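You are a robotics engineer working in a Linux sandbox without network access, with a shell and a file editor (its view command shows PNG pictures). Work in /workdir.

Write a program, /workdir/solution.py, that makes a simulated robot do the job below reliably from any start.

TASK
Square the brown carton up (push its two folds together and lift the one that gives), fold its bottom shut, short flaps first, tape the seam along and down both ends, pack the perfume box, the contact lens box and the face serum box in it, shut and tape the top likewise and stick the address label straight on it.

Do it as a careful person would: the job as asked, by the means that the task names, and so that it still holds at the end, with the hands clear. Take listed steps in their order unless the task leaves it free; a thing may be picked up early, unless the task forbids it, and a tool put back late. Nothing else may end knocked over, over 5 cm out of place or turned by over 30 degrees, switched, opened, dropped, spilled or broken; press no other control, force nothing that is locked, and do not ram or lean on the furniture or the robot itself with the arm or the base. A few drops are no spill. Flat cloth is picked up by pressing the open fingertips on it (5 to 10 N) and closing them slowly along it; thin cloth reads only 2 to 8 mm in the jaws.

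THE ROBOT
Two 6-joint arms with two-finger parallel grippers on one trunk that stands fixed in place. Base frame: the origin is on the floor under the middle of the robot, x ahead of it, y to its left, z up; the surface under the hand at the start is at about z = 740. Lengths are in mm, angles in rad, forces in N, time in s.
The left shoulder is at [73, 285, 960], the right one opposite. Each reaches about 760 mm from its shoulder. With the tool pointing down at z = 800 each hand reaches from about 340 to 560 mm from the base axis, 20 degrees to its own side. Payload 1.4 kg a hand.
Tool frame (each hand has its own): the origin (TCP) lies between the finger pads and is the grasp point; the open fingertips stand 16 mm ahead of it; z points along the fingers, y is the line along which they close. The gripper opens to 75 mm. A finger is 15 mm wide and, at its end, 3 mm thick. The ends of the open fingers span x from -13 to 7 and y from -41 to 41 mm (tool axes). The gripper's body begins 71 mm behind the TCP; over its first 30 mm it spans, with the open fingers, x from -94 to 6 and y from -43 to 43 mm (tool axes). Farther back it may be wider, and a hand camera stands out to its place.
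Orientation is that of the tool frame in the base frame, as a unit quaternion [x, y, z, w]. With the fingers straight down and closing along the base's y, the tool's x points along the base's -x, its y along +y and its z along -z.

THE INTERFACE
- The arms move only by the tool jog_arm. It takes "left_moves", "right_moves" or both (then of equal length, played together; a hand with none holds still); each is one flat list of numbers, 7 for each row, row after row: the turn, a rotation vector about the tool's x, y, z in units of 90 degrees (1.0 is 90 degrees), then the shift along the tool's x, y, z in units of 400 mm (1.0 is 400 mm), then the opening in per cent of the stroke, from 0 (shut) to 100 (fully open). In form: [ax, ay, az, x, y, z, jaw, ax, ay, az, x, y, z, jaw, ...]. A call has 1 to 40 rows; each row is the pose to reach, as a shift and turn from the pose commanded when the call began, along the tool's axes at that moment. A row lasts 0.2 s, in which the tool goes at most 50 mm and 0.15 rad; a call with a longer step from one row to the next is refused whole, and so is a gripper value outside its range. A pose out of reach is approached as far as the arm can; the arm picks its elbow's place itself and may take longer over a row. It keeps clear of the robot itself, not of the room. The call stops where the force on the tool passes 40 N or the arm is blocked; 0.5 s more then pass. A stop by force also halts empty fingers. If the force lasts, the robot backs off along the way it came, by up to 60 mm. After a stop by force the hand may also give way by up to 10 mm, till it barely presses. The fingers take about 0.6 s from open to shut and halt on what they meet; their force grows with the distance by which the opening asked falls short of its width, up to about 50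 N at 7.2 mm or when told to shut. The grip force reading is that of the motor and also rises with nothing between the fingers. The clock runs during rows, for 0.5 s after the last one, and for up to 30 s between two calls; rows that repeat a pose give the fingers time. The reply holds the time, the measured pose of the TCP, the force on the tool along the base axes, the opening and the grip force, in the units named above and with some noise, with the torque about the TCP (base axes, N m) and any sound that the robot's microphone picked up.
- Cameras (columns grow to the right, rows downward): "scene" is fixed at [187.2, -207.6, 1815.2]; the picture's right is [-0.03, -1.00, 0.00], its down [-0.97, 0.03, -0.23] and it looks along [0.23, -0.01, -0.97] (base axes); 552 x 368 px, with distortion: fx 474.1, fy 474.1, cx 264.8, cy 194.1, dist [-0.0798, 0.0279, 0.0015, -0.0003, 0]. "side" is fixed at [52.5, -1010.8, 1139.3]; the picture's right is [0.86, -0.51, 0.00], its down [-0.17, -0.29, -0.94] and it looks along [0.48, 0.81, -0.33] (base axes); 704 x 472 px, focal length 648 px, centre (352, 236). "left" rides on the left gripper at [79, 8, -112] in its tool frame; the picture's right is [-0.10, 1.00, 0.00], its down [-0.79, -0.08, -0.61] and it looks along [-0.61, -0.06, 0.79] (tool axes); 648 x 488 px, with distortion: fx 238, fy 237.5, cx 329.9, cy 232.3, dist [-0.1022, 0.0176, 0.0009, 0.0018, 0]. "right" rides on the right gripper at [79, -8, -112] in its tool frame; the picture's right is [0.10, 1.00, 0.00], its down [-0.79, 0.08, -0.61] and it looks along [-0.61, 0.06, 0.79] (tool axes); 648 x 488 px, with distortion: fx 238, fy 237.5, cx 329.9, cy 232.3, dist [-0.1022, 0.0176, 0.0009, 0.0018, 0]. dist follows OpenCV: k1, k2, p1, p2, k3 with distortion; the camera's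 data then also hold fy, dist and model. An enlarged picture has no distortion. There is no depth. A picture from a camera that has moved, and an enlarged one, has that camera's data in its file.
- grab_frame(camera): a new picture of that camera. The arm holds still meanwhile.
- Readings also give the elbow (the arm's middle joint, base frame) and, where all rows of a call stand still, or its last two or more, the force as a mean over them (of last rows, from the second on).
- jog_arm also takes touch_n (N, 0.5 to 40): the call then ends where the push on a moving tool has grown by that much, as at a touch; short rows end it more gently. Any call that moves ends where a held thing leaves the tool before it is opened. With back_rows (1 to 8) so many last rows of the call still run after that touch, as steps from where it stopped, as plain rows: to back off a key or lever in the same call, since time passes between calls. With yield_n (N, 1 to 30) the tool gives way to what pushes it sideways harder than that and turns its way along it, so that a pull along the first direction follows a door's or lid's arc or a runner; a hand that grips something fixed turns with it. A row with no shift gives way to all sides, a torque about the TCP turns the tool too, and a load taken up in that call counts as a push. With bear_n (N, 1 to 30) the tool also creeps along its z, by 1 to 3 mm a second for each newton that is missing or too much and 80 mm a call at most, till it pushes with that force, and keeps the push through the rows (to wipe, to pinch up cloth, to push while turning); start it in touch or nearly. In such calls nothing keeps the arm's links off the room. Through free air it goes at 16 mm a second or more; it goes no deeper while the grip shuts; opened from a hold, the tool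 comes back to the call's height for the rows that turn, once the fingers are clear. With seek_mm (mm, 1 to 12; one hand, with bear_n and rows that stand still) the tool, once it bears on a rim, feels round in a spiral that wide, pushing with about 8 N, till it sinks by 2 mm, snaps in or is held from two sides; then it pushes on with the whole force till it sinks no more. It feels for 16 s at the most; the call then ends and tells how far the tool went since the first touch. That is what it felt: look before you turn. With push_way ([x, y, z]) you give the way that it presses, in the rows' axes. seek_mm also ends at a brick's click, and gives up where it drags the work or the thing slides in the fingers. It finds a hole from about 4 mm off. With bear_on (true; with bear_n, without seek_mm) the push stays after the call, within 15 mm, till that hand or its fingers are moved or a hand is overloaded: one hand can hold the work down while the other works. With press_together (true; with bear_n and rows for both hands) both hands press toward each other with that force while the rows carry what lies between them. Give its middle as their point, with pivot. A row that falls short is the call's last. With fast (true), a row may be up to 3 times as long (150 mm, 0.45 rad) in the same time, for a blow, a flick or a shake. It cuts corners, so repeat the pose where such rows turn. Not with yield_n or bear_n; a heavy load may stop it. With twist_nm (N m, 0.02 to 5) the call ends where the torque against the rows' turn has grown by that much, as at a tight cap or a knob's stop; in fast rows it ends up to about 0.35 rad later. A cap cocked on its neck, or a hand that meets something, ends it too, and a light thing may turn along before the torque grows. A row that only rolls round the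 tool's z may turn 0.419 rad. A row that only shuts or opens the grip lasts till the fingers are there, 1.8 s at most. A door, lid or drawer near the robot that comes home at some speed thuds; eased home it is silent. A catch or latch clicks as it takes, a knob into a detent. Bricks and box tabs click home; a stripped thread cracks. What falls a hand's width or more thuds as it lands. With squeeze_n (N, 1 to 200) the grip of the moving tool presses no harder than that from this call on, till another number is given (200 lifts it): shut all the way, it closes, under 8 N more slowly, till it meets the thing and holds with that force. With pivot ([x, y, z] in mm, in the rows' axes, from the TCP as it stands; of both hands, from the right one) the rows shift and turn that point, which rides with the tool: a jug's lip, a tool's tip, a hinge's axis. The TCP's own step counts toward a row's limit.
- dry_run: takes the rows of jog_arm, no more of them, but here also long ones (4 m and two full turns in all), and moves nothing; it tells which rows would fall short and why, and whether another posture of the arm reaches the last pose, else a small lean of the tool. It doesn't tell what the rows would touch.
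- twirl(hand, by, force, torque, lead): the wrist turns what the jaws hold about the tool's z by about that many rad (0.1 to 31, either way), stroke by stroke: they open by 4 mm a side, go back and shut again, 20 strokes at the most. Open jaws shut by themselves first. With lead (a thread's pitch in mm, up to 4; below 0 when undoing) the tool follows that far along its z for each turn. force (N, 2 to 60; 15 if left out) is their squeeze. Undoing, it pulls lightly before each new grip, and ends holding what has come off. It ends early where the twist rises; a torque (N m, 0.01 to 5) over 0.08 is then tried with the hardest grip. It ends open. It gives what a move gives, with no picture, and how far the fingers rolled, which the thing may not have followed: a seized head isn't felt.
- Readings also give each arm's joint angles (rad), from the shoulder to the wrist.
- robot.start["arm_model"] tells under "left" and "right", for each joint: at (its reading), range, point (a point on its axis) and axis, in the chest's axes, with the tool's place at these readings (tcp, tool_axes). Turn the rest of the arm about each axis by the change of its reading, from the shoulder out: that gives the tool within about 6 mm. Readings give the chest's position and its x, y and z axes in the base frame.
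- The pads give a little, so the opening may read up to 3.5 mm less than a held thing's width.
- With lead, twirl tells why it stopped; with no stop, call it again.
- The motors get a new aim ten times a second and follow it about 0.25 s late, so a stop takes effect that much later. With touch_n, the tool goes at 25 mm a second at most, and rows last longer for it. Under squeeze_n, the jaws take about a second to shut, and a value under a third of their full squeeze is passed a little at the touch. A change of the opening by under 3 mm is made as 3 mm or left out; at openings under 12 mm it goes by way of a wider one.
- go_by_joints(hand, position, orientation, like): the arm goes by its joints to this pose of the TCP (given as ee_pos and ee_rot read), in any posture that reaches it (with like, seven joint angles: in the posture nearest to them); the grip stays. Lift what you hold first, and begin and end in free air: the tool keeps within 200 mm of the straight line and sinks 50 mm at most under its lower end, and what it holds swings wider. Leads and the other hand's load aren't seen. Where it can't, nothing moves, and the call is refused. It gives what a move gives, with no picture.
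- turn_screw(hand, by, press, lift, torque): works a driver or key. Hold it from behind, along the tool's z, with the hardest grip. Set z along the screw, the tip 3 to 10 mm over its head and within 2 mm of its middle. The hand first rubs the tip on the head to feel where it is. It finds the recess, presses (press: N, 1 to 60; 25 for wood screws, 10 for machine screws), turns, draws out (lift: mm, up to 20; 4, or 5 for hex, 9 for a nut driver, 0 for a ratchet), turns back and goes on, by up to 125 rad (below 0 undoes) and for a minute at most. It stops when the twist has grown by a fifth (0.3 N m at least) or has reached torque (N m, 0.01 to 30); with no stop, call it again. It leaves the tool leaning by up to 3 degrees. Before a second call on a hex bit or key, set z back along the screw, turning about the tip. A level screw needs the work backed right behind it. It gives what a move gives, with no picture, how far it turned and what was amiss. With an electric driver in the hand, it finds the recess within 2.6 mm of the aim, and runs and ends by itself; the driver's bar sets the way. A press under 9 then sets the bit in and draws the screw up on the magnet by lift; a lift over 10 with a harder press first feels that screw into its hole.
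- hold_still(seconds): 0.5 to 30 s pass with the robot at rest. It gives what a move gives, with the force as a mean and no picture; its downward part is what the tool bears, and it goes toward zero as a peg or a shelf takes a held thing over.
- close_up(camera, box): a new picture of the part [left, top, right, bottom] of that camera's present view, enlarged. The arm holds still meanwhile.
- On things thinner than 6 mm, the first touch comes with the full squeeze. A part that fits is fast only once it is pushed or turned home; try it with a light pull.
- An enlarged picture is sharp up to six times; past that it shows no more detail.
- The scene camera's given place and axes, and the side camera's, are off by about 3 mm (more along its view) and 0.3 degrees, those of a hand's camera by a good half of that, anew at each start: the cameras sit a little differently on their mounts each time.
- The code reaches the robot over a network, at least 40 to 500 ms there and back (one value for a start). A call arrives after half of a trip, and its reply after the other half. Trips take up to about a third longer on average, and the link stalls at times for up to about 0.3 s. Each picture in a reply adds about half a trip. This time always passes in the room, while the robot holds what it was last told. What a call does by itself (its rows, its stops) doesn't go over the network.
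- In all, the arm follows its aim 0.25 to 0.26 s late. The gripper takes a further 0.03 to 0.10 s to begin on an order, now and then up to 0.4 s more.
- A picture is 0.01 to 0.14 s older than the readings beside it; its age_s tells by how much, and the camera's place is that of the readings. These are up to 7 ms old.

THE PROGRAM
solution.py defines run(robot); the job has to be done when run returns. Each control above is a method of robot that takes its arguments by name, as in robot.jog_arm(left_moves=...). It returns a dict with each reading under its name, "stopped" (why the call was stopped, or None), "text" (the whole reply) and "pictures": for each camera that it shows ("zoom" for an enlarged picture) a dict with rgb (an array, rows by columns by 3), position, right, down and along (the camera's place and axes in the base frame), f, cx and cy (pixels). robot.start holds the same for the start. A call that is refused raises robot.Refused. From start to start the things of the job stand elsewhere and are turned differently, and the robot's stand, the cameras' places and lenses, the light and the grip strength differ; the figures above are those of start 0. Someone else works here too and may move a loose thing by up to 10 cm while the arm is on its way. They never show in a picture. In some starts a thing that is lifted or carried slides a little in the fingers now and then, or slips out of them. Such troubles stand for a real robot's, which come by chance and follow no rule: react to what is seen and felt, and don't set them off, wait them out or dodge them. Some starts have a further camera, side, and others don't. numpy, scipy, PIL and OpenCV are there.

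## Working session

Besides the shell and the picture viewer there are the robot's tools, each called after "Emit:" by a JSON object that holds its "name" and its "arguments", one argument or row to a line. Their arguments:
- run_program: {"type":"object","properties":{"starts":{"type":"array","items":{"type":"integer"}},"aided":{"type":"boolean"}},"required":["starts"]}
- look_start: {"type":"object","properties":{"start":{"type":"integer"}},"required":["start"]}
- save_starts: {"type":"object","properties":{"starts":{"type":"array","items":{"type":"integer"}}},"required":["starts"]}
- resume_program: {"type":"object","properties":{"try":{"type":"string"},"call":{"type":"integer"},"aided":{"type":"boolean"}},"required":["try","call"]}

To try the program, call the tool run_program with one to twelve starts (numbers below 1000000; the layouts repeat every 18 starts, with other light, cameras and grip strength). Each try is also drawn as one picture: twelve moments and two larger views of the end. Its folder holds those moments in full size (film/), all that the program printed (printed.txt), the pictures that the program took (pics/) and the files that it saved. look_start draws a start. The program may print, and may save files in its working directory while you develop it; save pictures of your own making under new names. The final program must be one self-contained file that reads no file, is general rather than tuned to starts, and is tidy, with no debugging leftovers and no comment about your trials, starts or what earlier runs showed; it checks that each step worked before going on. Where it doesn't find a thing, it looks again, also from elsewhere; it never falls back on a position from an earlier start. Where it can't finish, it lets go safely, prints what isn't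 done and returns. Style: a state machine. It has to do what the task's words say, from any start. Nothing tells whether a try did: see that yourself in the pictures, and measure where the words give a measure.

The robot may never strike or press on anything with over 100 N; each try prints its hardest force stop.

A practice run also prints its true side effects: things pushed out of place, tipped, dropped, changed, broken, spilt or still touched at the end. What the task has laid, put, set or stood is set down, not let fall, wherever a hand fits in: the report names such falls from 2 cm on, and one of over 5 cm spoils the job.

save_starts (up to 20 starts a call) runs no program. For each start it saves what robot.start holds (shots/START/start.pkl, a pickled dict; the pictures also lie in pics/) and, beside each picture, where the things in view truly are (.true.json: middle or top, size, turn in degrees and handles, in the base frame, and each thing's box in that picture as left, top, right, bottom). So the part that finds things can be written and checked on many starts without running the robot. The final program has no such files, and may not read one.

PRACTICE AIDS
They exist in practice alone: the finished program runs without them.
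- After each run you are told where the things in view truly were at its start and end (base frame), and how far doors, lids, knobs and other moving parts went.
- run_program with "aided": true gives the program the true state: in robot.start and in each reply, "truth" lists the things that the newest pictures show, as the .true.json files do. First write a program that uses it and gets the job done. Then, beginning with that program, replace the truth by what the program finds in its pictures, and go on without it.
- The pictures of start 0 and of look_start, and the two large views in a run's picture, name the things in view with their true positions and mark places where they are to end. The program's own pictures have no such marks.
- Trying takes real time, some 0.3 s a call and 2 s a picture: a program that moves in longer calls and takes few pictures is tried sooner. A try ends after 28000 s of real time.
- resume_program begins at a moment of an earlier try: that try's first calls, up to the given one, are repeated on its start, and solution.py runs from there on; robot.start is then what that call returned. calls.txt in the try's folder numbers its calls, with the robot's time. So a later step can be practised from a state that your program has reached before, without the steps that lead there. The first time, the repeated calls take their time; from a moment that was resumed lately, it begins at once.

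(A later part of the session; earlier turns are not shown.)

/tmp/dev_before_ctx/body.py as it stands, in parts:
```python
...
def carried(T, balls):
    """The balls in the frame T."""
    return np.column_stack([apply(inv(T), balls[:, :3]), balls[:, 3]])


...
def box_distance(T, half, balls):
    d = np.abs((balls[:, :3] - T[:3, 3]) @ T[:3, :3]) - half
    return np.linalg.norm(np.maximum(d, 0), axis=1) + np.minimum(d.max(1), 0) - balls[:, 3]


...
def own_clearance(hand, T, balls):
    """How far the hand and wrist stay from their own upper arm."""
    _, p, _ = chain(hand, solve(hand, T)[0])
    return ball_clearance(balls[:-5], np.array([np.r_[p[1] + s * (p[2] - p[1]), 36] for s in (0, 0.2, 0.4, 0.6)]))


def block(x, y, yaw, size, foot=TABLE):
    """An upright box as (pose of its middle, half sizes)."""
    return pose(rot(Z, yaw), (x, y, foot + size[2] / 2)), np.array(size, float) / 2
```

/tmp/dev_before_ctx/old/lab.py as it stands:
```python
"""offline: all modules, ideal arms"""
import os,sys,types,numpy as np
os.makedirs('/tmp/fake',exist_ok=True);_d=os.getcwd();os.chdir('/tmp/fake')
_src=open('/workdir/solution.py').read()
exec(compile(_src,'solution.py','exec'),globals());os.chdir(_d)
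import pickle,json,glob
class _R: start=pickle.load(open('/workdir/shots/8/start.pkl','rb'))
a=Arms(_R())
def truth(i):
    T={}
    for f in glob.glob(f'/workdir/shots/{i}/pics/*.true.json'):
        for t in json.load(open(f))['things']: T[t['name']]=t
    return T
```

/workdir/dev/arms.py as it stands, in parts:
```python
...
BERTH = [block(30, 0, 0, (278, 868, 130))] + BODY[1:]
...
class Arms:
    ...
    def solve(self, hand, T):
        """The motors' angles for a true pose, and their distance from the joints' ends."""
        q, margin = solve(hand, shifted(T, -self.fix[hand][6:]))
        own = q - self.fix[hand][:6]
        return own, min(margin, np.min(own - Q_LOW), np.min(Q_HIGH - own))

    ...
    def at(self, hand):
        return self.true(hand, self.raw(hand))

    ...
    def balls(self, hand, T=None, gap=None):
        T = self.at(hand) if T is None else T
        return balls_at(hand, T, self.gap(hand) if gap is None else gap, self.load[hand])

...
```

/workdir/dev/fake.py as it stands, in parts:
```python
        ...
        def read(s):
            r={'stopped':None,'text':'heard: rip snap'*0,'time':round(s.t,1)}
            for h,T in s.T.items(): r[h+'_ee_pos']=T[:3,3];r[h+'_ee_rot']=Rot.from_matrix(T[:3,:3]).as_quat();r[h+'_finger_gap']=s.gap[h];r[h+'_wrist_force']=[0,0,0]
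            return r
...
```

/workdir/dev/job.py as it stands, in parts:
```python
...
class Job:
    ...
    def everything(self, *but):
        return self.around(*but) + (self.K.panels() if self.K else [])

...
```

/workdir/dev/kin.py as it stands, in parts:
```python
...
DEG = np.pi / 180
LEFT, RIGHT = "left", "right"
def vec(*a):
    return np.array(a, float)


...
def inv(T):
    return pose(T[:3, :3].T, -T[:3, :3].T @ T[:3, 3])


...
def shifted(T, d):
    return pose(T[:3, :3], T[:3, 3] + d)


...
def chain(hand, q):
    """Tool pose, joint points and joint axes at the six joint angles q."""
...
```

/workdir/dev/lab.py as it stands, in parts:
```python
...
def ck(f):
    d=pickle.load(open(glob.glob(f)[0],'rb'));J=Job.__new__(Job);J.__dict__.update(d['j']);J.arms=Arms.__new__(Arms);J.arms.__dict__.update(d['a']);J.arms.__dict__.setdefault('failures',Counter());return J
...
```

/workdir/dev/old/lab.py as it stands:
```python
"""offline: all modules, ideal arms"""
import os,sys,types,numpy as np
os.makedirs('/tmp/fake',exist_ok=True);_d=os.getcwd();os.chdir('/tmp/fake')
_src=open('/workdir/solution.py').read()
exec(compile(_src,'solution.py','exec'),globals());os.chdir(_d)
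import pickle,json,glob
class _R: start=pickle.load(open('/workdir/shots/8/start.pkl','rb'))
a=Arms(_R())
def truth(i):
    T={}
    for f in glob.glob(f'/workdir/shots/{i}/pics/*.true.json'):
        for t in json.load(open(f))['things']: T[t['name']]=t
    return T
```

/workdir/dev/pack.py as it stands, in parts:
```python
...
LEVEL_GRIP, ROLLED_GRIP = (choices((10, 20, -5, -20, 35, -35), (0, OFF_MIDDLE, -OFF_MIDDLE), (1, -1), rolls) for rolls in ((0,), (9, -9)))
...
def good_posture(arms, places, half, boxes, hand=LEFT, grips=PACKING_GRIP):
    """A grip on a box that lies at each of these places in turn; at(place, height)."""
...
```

```bash
cd /workdir; sed -n 84,191p dev/square.py
```

```text
def edge_posture(arms, C, hand, boxes):
    """A fingertip with its inner edge at a point in the flat's frame; at(point, lean)."""

    def at(option, point, lean=30):
        pitch, growth = option
        R = over_flat(C, hand, pitch + growth * np.clip((point[2] - 60) / 90 + max(105 - point[0], 0) / 100, 0, 1), lean)
        return placed(R, apply(C, point), EDGE[hand])

    def steps(at):
        start = vec(FOLD_AT[hand], -20, 6)
        later = [at(fold_place(a)[0]) for a in (45, 90, 135)] if hand == RIGHT else [at(start + d, 42) for d in (0, vec(-40, 0, 40))]
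        loaded = arms.exerting(hand, at(start), (TIP, 24 * SIDE[hand] * C[:3, 0]))
        return [(T, boxes, []) for T in (at(start + 45 * Z), at(start), *later)] + [(shifted(loaded, 25 * Z), [], [])]

    return choose(arms, hand, at, choices((0, 8, 15), (0, 12, 24) if hand == RIGHT else (0,)), steps, FOLD_GAP[hand], 12)


def squaring_spare(arms, K, boxes):
    C = flat_frame(K)
    spare = [edge_posture(arms, C, h, boxes).spare - 4 for h in HANDS]
    return min(spare + [carton_room(opened(C, a), boxes) - 8 for a in (FLAT_SKEW, 90, 135)])


class Squarer:
    """Pushes the two folds together, the left hand standing on the table as a stop, and lifts the right one.

    Heights are reckoned from where the right fingertips touch the table.
    """

    def __init__(self, arms, K, boxes):
        self.arms, self.K, self.C, self.boxes = arms, K, flat_frame(K), boxes
        self.at = {h: need(edge_posture(arms, self.C, h, boxes), "square the carton") for h in HANDS}
        self.zero, self.trim, self.stop = np.zeros(3), 0.0, True

    def tip(self, hand):
        return apply(inv(self.C) @ self.arms.at(hand), EDGE[hand])

    def fold(self):
        """The right fingertips' distance from the hinge, and the wall's angle that this place means."""
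        d = self.tip(RIGHT) - self.zero - (fold_place(0)[0] - WIDE * X)
        return np.hypot(d[0], d[2]), np.arctan2(d[2], d[0]) / DEG

    def lead(self, point, force, speed=40):
        """Aims the right fingertips at a point, with a force in the flat's axes; the left ones push back."""
        arms, R = self.arms, self.C[:3, :3]
        aims = {RIGHT: [arms.exerting(RIGHT, self.at[RIGHT](point + self.trim * Z), (EDGE[RIGHT], R @ force))]}
        if self.stop:
            here, lean = self.tip(LEFT), np.interp(point[0], (110, 190), (42, 30))
            aims[LEFT] = [arms.exerting(LEFT, self.at[LEFT]((here[0], -20, here[2]), lean), (EDGE[LEFT], R @ vec(-force[0], 0, -8)))]
        arms.follow(aims, speed)

    def swing(self, skew, push, lift):
        """Takes the fold along its arc, pushing toward the hinge."""
        point, out = fold_place(skew)
        self.lead(point + self.zero + (self.fold()[0] - WIDE) * out, lift * np.cross(out, Y) - push * out)
        if skew in (35, 95, 136): note("fold", skew, self.fold(), self.arms.force(RIGHT) @ self.C[:3, :3])

    def set_hands(self):
        arms, starts = self.arms, {h: vec(FOLD_AT[h], -20, 7) for h in HANDS}
        for hand, point in starts.items():
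            arms.grip(hand, FOLD_GAP[hand], squeeze_n=200)
            arms.travel(hand, self.at[hand](point + 45 * Z), self.boxes + self.K.panels(), keep=12)
        goals = {h: self.at[h](point) for h, point in starts.items()}
        arms.follow({h: [T] for h, T in goals.items()}, 50)
        arms.settle(goals, 1.5)
        touch_down(arms, goals, 6)
        self.zero[2] = self.tip(RIGHT)[2] - 1.5
        note("touch", self.tip(LEFT), self.tip(RIGHT))
        if max(abs(self.zero[2]), abs(self.tip(LEFT)[2] - 3)) > 8:
            raise Trouble("the fingertips didn't find the table beside the folds")

    def crack(self, height, push):
        """Pushes the folds together with the right fingertips at that height, and lifts. Tells whether the walls rose."""
        level = self.zero[2] + height
        self.lead(vec(FOLD_AT[RIGHT], -20, level + 2), np.zeros(3))
        for force in (0, 0, 1.5, 3, 3, 3, 3):
            self.lead(vec(self.tip(RIGHT)[0] if force else FOLD_AT[RIGHT] - 2, -20, level), -force * X)
            self.trim += 0.7 * np.clip(level - self.tip(RIGHT)[2], -2, 2)
        for force in (7, 12, push, push):
            self.lead(vec(self.tip(RIGHT)[0], -20, level), -force * X)
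        self.trim, self.zero[0] = 0.0, self.tip(RIGHT)[0] - (LONG / 2 + WIDE)
        note("pushed", height, push, self.tip(LEFT), self.tip(RIGHT), self.arms.gap(RIGHT))
        for skew in (5, 9, 14, 20, 27, 35):
            self.swing(skew, push, 0.6)
        if 135 < self.fold()[0] < 157:
            return True
        for skew in (24, 12, 3):
            self.swing(skew, 5, 0)
        return False

    def square(self):
        arms = self.arms
        self.set_hands()
        if not any(self.crack(*attempt) for attempt in ((9.3, 19), (10.6, 23), (8.2, 23))):
            raise Trouble("neither fold gave")
        for skew, push in ((42, 14), (50, 10), (59, 8), (68, 8), (77, 8), (86, 9), (95, 10)):
            self.swing(skew, push, 1.5)
        self.stop, here = False, self.tip(LEFT)
        arms.move(LEFT, *[self.at[LEFT](here + vec(-u, 0, z), 42) for u, z in ((0, 1), (15, 6), (50, 40))], speed=60)
        arms.travel(LEFT, PARK[LEFT], self.boxes + opened(self.C, 98).panels(), guarded=False)
        for skew, push in ((103, 8), (111, 6), (119, 5), (127, 4), (133, 4), (136, 4)):
            self.swing(skew, push, 2)
        arms.rest(8)
        for skew in (130, 120, 110, 100):
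            self.swing(skew, 3, 0)
        arms.shift(RIGHT, 45 * Z, speed=40)
```

```bash
cd /workdir; for d in runs/08[569]_*; do grep -q '^square' $d/log.txt && echo "${d#runs/} $(awk '/^square n/{p=1} /^stand_up/{p=0} p' $d/log.txt | grep 'touch\|pushed\|fold 35' | sed 's/  \. //; s/\] \[[-0-9. ]*\]$//; s/pushed//; s/\[ */[/g; s/  */ /g' | tr '\n' '|' | sed 's/\.[0-9]//g; s/touch [^|]*| /t /g' | cut -c1-230)"; done; sed -n 1,40p dev/square.py
```

```text
085_start36 t 9 19 [-112 -21 2. ] [232 -20 10] 21|fold 35 [152 31|
085_start38 t 9 19 [-113 -23 1] [232 -17 9] 20|fold 35 [151 30|
085_start40 t 9 19 [-113 -20 3] [236 -20. 8. ] 21|fold 35 [162 30| 10 23 [-113. -19 3] [234 -19 10] 21|fold 35 [164. 29| 8 23 [-114. -19 3] [233 -19 6] 21|fold 35 [164. 30.|t 9 19 [-110 -19 2] [239 -19 8] 21|fold 35 [162 30| 10 23 [-111 -19 3
085_start42 t 9 19 [-114 -22 0. ] [238 -18 11] 21|fold 35 [151 31|
085_start45 t 9 19 [-114 -23 0] [233 -19 10] 21|fold 35 [151 31|
085_start47 t 9 19 [-113. -22. 0] [235. -20 8] 21|fold 35 [113. 46| 10 23 [21 -9 73] [123 -34 26] 20|fold 35 [73. 18| 8 23 [77 -9 73. ] [92 -33 21] 20|fold 35 [169 22|t 9 19 [-113 -21 0] [233 -21 7] 21|fold 35 [152 30|
085_start62 t 9 19 [-113 -21 0] [239. -15 9] 21|fold 35 [152. 31|
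085_start67 t 9 19 [-111 -23. 3] [237. -15 10] 21|fold 35 [152. 32|
085_start68 t 9 19 [-107 -22 3] [239 -21 9] 21|fold 35 [162 29| 10 23 [-107 -22 4] [237. -22 10] 21|fold 35 [153 31|
085_start69 t 9 19 [-114 -23. 0] [230 -17 10] 21|fold 35 [151 32|
085_start70 t 9 19 [-115. -21 2] [233 -18 11] 21|fold 35 [151 32|
086_start36 t 9 19 [-111 -21 2] [234 -20 10] 21|fold 35 [152 31|
086_start40 t 9 19 [-110 -20 2] [239 -18 8. ] 21|fold 35 [162 30| 10 23 [-111 -19 3] [236 -20 9] 21|fold 35 [152 32|
086_start47 t 9 19 [-114 -21 1. ] [232 -19 8] 21|fold 35 [152 31|
086_start62 t 9 19 [-115 -21. 1] [237 -17 10] 21|fold 35 [151 32. |
086_start66 t 9 19 [-111. -21 1] [236 -19 9] 21|fold 35 [151 31|
086_start67 t 9 19 [-108 -22. 2] [241 -17. 12] 21|fold 35 [150 33. |
086_start69 t 9 19 [-114 -22 0] [230 -14 11] 21|fold 35 [151 31|
086_start72 t 9 19 [-110 -21 2] [233 -19 13] 21|fold 35 [151 31|
086_start75 t 9 19 [-112 -22 1] [229 -18 8] 21|fold 35 [152 30|
086_start77 t 9 19 [-108 -20 5] [243 -17 11] 21|fold 35 [151 31|
086_start81 t 9 19 [-113 -23 2] [229 -20 11] 21|fold 35 [152 32|
089_start1009 t 9 19 [-113 -22 1] [232 -16. 9] 21|fold 35 [160 27| 10 23 [-113 -22 1] [229 -19 10] 21|fold 35 [152. 30|
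089_start1011 t 9 19 [-113. -21 2] [228 -17 9] 21|fold 35 [162 29| 10 23 [-113. -21 2] [225 -17 11] 21|fold 35 [152 30|
089_start1017 t 9 19 [-112 -23 3] [236 -18 11] 21|fold 35 [162. 29| 10 23 [-111 -23 4] [234 -19 13. ] 21|fold 35 [162 28| 8 23 [-112 -23 4] [233 -19 9] 21|fold 35 [162 28|t 9 19 [-113 -23 3] [234 -21 11] 21|fold 35 [151 31. |
089_start1020 t 9 19 [-114 -23 1] [228 -18 12] 21|fold 35 [161 28| 10 23 [-116 -23 1] [224 -19 14] 21|fold 35 [151 31|
089_start1022 t 9 19 [-113 -22 2] [234 -20. 7] 21|fold 35 [153 31|
089_start47 t 9 19 [-113 -21 1] [233 -20 7] 21|fold 35 [152 31|
089_start66 t 9 19 [-111 -22. 1] [236 -19 10] 21|fold 35 [151 31|
089_start67 t 9 19 [-110 -22 3. ] [238 -19. 9] 21|fold 35 [151 32. |
089_start69 t 9 19 [-113 -22 0] [229 -17 10] 21|fold 35 [152. 32|
089_start89 t 9 19 [-113. -22 2] [227 -19 7] 21|fold 35 [152 31|

# ---------------------------------------------------------------- sliding the flat carton and squaring it up

FLAT_SKEW, FLAT_TOP, SLACK = 2.0, 10.0, 7.0
PRESS_AT, FOLD_AT = {LEFT: -80.0, RIGHT: 90.0}, {LEFT: -109.0, RIGHT: 264.0}
# The left fingers are shut. The right ones are a little open: the outer one pushes and the inner one stays over the fold.
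FOLD_GAP = {LEFT: 0.0, RIGHT: 20.0}
EDGE = {LEFT: vec(-1.5, -3, 16), RIGHT: vec(-1.5, -FOLD_GAP[RIGHT] / 2, 16)}


def opened(C, skew=FLAT_SKEW):
    """The flat carton at C, with its walls raised to so many degrees."""
    K = Carton(C, skew * DEG)
    return K.copy(C @ pose(np.eye(3), BOARD / 2 * Z - K.wall(0)[0]))


def flat_frame(K):
    """The frame of the flat carton that a lying one came from."""
    return K.T @ pose(np.eye(3), K.wall(0)[0] - BOARD / 2 * Z)


def over_flat(C, hand, pitch, lean):
    return C[:3, :3] @ down(90, pitch, -SIDE[hand] * lean)


def slide_way(K, N, boxes):
    """The flat's poses on the way from K to N that has most room, and that room."""
    A, B = flat_frame(K), flat_frame(N)
    corners = [blend(A, B, 0.5)] + [pose(M[:3, :3], (P[0, 3], Q[1, 3], TABLE)) for M in (A, B) for P, Q in ((A, B), (B, A))]
    ways = [[blend(P, Q, s) for P, Q in ((A, via), (via, B)) for s in (0.25, 0.5, 0.75, 1)] for via in corners]
    rooms = [min(10, *(carton_room(opened(C), boxes) for C in way[1:])) for way in ways]
    return [A] + ways[int(np.argmax(rooms))], max(rooms)


def press_posture(arms, way, hand, boxes):
    """Shut fingertips on top of the flat; at(number of the flat's pose on its way, height)."""

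    def at(option, n, up=0):
        pitches, lean, near, inset = option
        R = over_flat(way[n], hand, np.interp(n, (0, 8), pitches), lean)
```

```bash
cd /workdir; grep -v 'true\|rip' runs/089_start47/log.txt | grep -A12 '^!! pack' | cut -c1-150; grep -h -o 'hand out of reach.*' runs/08[5-9]*/log.txt | sed 's/row [0-9]*//g; s/short by.*//' | sort | uniq -c; grep -c 'out of reach' runs/08[5-9]*/log.txt | grep -v ':0'; cat > /tmp/e.py <<'E'
exec(open('dev/lab.py').read())
def tell(A,h,T,gap):
    b=A.balls(h,T,gap);read=carried(T@inv(chain(h,A.solve(h,T)[0])[0]),b);D=np.array([box_distance(*x,read) for x in BERTH])
    o=np.argsort(D.min(0))[:4];print('  ',[(int(j),int(D[:,j].argmin()),round(D[:,j].min()),read[j].round().tolist()) for j in o],'own',round(own_clearance(h,T,b)),(A.solve(h,T)[0]/DEG).round())
J=ck('runs/089_start1008/clear_table_52.ck');B,half=J.goods['contact lens box'];A=J.arms
p=good_posture(A,[B],half,J.everything('contact lens box'),RIGHT,LEVEL_GRIP);B2=shifted(B,vec(-3.3,10.3,0))
for up in(17,8,0): tell(A,RIGHT,p.at(B2,up),68)
J=ck('runs/089_start47/pack_473.ck');B,half=J.goods['contact lens box'];A=J.arms;print(B[:2,3],A.fix[LEFT][:6]/DEG,A.fix[LEFT][6:])
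for yaw in(0,30,-30,60,90,-60,180,210,150,240,270,120):
    S=block(330,260,yaw*DEG+1e-9,2*half)[0];p=good_posture(A,[B,S],half,J.everything('contact lens box'),LEFT,LEVEL_GRIP)
    if p.at.args[0]==(10,0,1,0): print(yaw,round(p.spare,1));tell(A,LEFT,p.at(S,0),44)
E
python3 /tmp/e.py
```

```text
!! pack an arm fell short of its way ['put_aside', 'set_down', 'set_aside', 'lower', 'move', 'follow', 'play'] 493
  . TROUBLE pack an arm fell short of its way
   TEXT[499] left hand out of reach, approached as far as the arm can: row 3 (row 3: the arm would meet the robot's body; short by 5.0 mm and 0.0 rad)
  . seen 354 -114 U yaw -29 skew 90 [ 3  1 -1  0] 0.94
  . packed [np.float64(0.16129032258064516), np.float64(0.0), np.float64(0.0)]
  . inside ['face serum box']
pack n=517 t=982 cpu=93
  . seen 354 -114 U yaw -29 skew 90 [ 3  1 -1  0] 0.94
  . place 390 -80 U yaw -22 skew 90 [ 3  1 -1  0] -2.7
  . good contact lens box [-3.4  0.6] [48. 22. 13.] 0.87 1.0 0.98
  . good contact lens box [ 0.2 -0.1] [48. 22. 13.] 0.74 1.0 1.0
  . good contact lens box [-0.8  0.5] [48. 22. 13.] 0.58 1.0 1.0
  . in 0 True [-0.5 -0.4  1.7] 43.5
     32 hand out of reach, approached as far as the arm can:  (: the arm would meet the robot's body; 
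runs/085_start38/log.txt:1
runs/085_start40/log.txt:1
runs/085_start47/log.txt:1
runs/085_start62/log.txt:1
runs/085_start67/log.txt:8
runs/085_start68/log.txt:1
runs/086_start40/log.txt:1
runs/086_start47/log.txt:1
runs/086_start62/log.txt:2
runs/086_start67/log.txt:1
runs/086_start81/log.txt:1
runs/089_start1008/log.txt:7
runs/089_start1017/log.txt:2
runs/089_start47/log.txt:3
runs/089_start67/log.txt:1
   [(11, 0, -1, [177.0, -203.0, 822.0, 9.0]), (12, 0, -1, [179.0, -182.0, 829.0, 11.0]), (13, 0, 3, [181.0, -160.0, 835.0, 9.0]), (9, 0, 5, [183.0, -179.0, 811.0, 9.0])] own 81 [ 32.   4. 154.  13.  74. -62.]
   [(11, 0, -1, [177.0, -203.0, 812.0, 9.0]), (12, 0, 0, [180.0, -182.0, 819.0, 11.0]), (13, 0, 3, [181.0, -159.0, 825.0, 9.0]), (9, 0, 5, [183.0, -179.0, 802.0, 9.0])] own 79 [ 32.   7. 155.  10.  74. -62.]
   [(11, 0, -1, [177.0, -203.0, 804.0, 9.0]), (12, 0, 0, [180.0, -182.0, 811.0, 11.0]), (13, 0, 3, [181.0, -159.0, 817.0, 9.0]), (9, 0, 5, [183.0, -179.0, 794.0, 9.0])] own 77 [ 32.   9. 155.   7.  74. -62.]
[467.  199.4] [-0.3  1.1 -0.1  0.1 -0.3 -3.1] [ 4.  -3.3  1.2]
```

```bash
cd /workdir; for f in runs/08[5-9]*/log.txt; do awk -v f=${f#runs/} '/^[a-z_]* n=/{s=$1} /out of reach/{match($0,/(left|right) hand/);h=substr($0,RSTART,RLENGTH);match($0,/short by [0-9.]*/);print f,s,h,substr($0,RSTART,RLENGTH),"<-",substr(p,1,50)} !/TEXT|true/{p=$0}' $f; done | sed 's/.log.txt//; s/  */ /g' | grep -v 1008 | awk '!s[$1 $2 $9 $10]++'; cat > /tmp/e.py <<'E'
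exec(open('dev/lab.py').read())
def tell(A,h,T,gap):
    b=A.balls(h,T,gap);read=carried(T@inv(chain(h,A.solve(h,T)[0])[0]),b);D=np.array([box_distance(*x,read) for x in BERTH])
    o=np.argsort(D.min(0))[:3];print('  ',[(int(j),int(D[:,j].argmin()),round(D[:,j].min()),read[j].round().tolist()) for j in o],'own',round(own_clearance(h,T,b)),(A.solve(h,T)[0]/DEG).round())
J=ck('runs/089_start47/pack_473.ck');B,half=J.goods['contact lens box'];A=J.arms
for yaw in(0,180,30,210,-30,150):
    S=block(330,260,yaw*DEG+1e-9,2*half)[0];p=good_posture(A,[B,S],half,J.everything('contact lens box'),LEFT,LEVEL_GRIP)
    print(yaw,round(p.spare,1),p.at.args);tell(A,LEFT,p.at(S,0),44)
E
python3 /tmp/e.py
```

```text
085_start38 tape right hand short by 4.0 <- .rip
085_start40 fold_longs right hand short by 4.0 <- .rip
085_start47 fold_longs right hand short by 4.0 <- .rip
085_start62 fold_longs right hand short by 4.0 <- .rip
085_start67 fold_longs right hand short by 6.0 <- .rip
085_start67 tape right hand short by 9.0 <- .rip
085_start67 tape right hand short by 5.0 <- .rip, rip
085_start68 fold_longs right hand short by 5.0 <- .rip
086_start40 fold_longs right hand short by 7.0 <- .rip
086_start47 fold_longs right hand short by 7.0 <- .rip
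086_start62 tape right hand short by 5.0 <- .rip
086_start62 fold_longs right hand short by 6.0 <- .rip
086_start67 fold_longs right hand short by 5.0 <- .rip, rip
086_start81 fold_longs right hand short by 3.0 <- .rip
089_start1017 fold_longs right hand short by 4.0 <- .rip
089_start47 fold_longs right hand short by 6.0 <- .rip
089_start47 pack left hand short by 7.0 <- . gripped 43.5
089_start47 pack left hand short by 5.0 <- . TROUBLE pack an arm fell short of its way
089_start67 fold_longs right hand short by 4.0 <- .rip
0 -4.2 ((-35, 0, -1, 0),)
   [(55, 0, -2, [190.0, 255.0, 812.0, 23.0]), (54, 0, 36, [213.0, 257.0, 832.0, 8.0]), (53, 0, 52, [229.0, 258.0, 843.0, 8.0])] own 66 [ 10.  11. 160. -27.  96.  11.]
180 -80.0 ((20, -30.0, 1, 0),)
   [(55, 0, 130, [318.0, 255.0, 907.0, 23.0]), (54, 0, 172, [347.0, 256.0, 899.0, 8.0]), (60, 1, 172, [276.0, 266.0, 1128.0, 42.0])] own 139 [ 6. 49. 92. 58. 88.  8.]
30 2.7 ((-35, 30.0, -1, 0),)
   [(55, 0, -6, [186.0, 172.0, 813.0, 23.0]), (54, 0, 28, [205.0, 185.0, 832.0, 8.0]), (53, 0, 41, [218.0, 194.0, 844.0, 8.0])] own 75 [ 24.  10. 158. -12. 118.  51.]
210 -23.0 ((10, -30.0, -1, 0),)
   [(43, 0, 22, [204.0, 224.0, 821.0, 13.0]), (33, 0, 24, [199.0, 212.0, 798.0, 6.0]), (50, 0, 31, [216.0, 195.0, 844.0, 16.0])] own 87 [  27.   12.  155.    7.   99. -121.]
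-30 0.5 ((-20, 30.0, -1, 0),)
   [(55, 0, 2, [194.0, 332.0, 847.0, 23.0]), (54, 0, 41, [218.0, 320.0, 859.0, 8.0]), (53, 0, 58, [235.0, 311.0, 866.0, 8.0])] own 98 [  4.  11. 151.  -1.  82. -22.]
150 -67.7 ((10, -30.0, -1, 0),)
   [(45, 0, 23, [205.0, 296.0, 822.0, 13.0]), (16, 0, 24, [199.0, 306.0, 798.0, 6.0]), (50, 0, 30, [215.0, 326.0, 843.0, 16.0])] own 66 [ -4.   9. 160.   2.  85. 149.]
```

```bash
cd /workdir; OMP_NUM_THREADS=1 python3 dev/fake.py
```

```text
0 cpu 54 sim 1370 place 320 -275 L yaw 0 skew 2 [0 0 0 0] -1.4 | place 320 -275 L yaw 0 skew 2 [0 0 0 0] -1.4 | place 320 -185 S yaw 4 skew 85 [0 0 0 0] -5.6 | place 310 -30 U yaw -30 skew 90 [0 0 0 0] -17.0
1 cpu 36 sim 1209 
2 cpu 31 sim 1206 
3 cpu 30 sim 1190 
4 cpu 36 sim 1179 
5 cpu 37 sim 1173 
6 cpu 35 sim 1205 
7 cpu 38 sim 1222 
8 cpu 33 sim 1095 
9 cpu 41 sim 1255 place 310 -110 U yaw -46 skew 90 [0 0 0 0] -3.8
10 cpu 37 sim 1198 
11 cpu 33 sim 1182 
12 cpu 32 sim 1204 
13 cpu 34 sim 1208 
14 cpu 34 sim 1230 
15 cpu 43 sim 1237 
16 cpu 36 sim 1178 
17 cpu 42 sim 1256 place 310 -110 U yaw -38 skew 90 [0 0 0 0] -1.5
```

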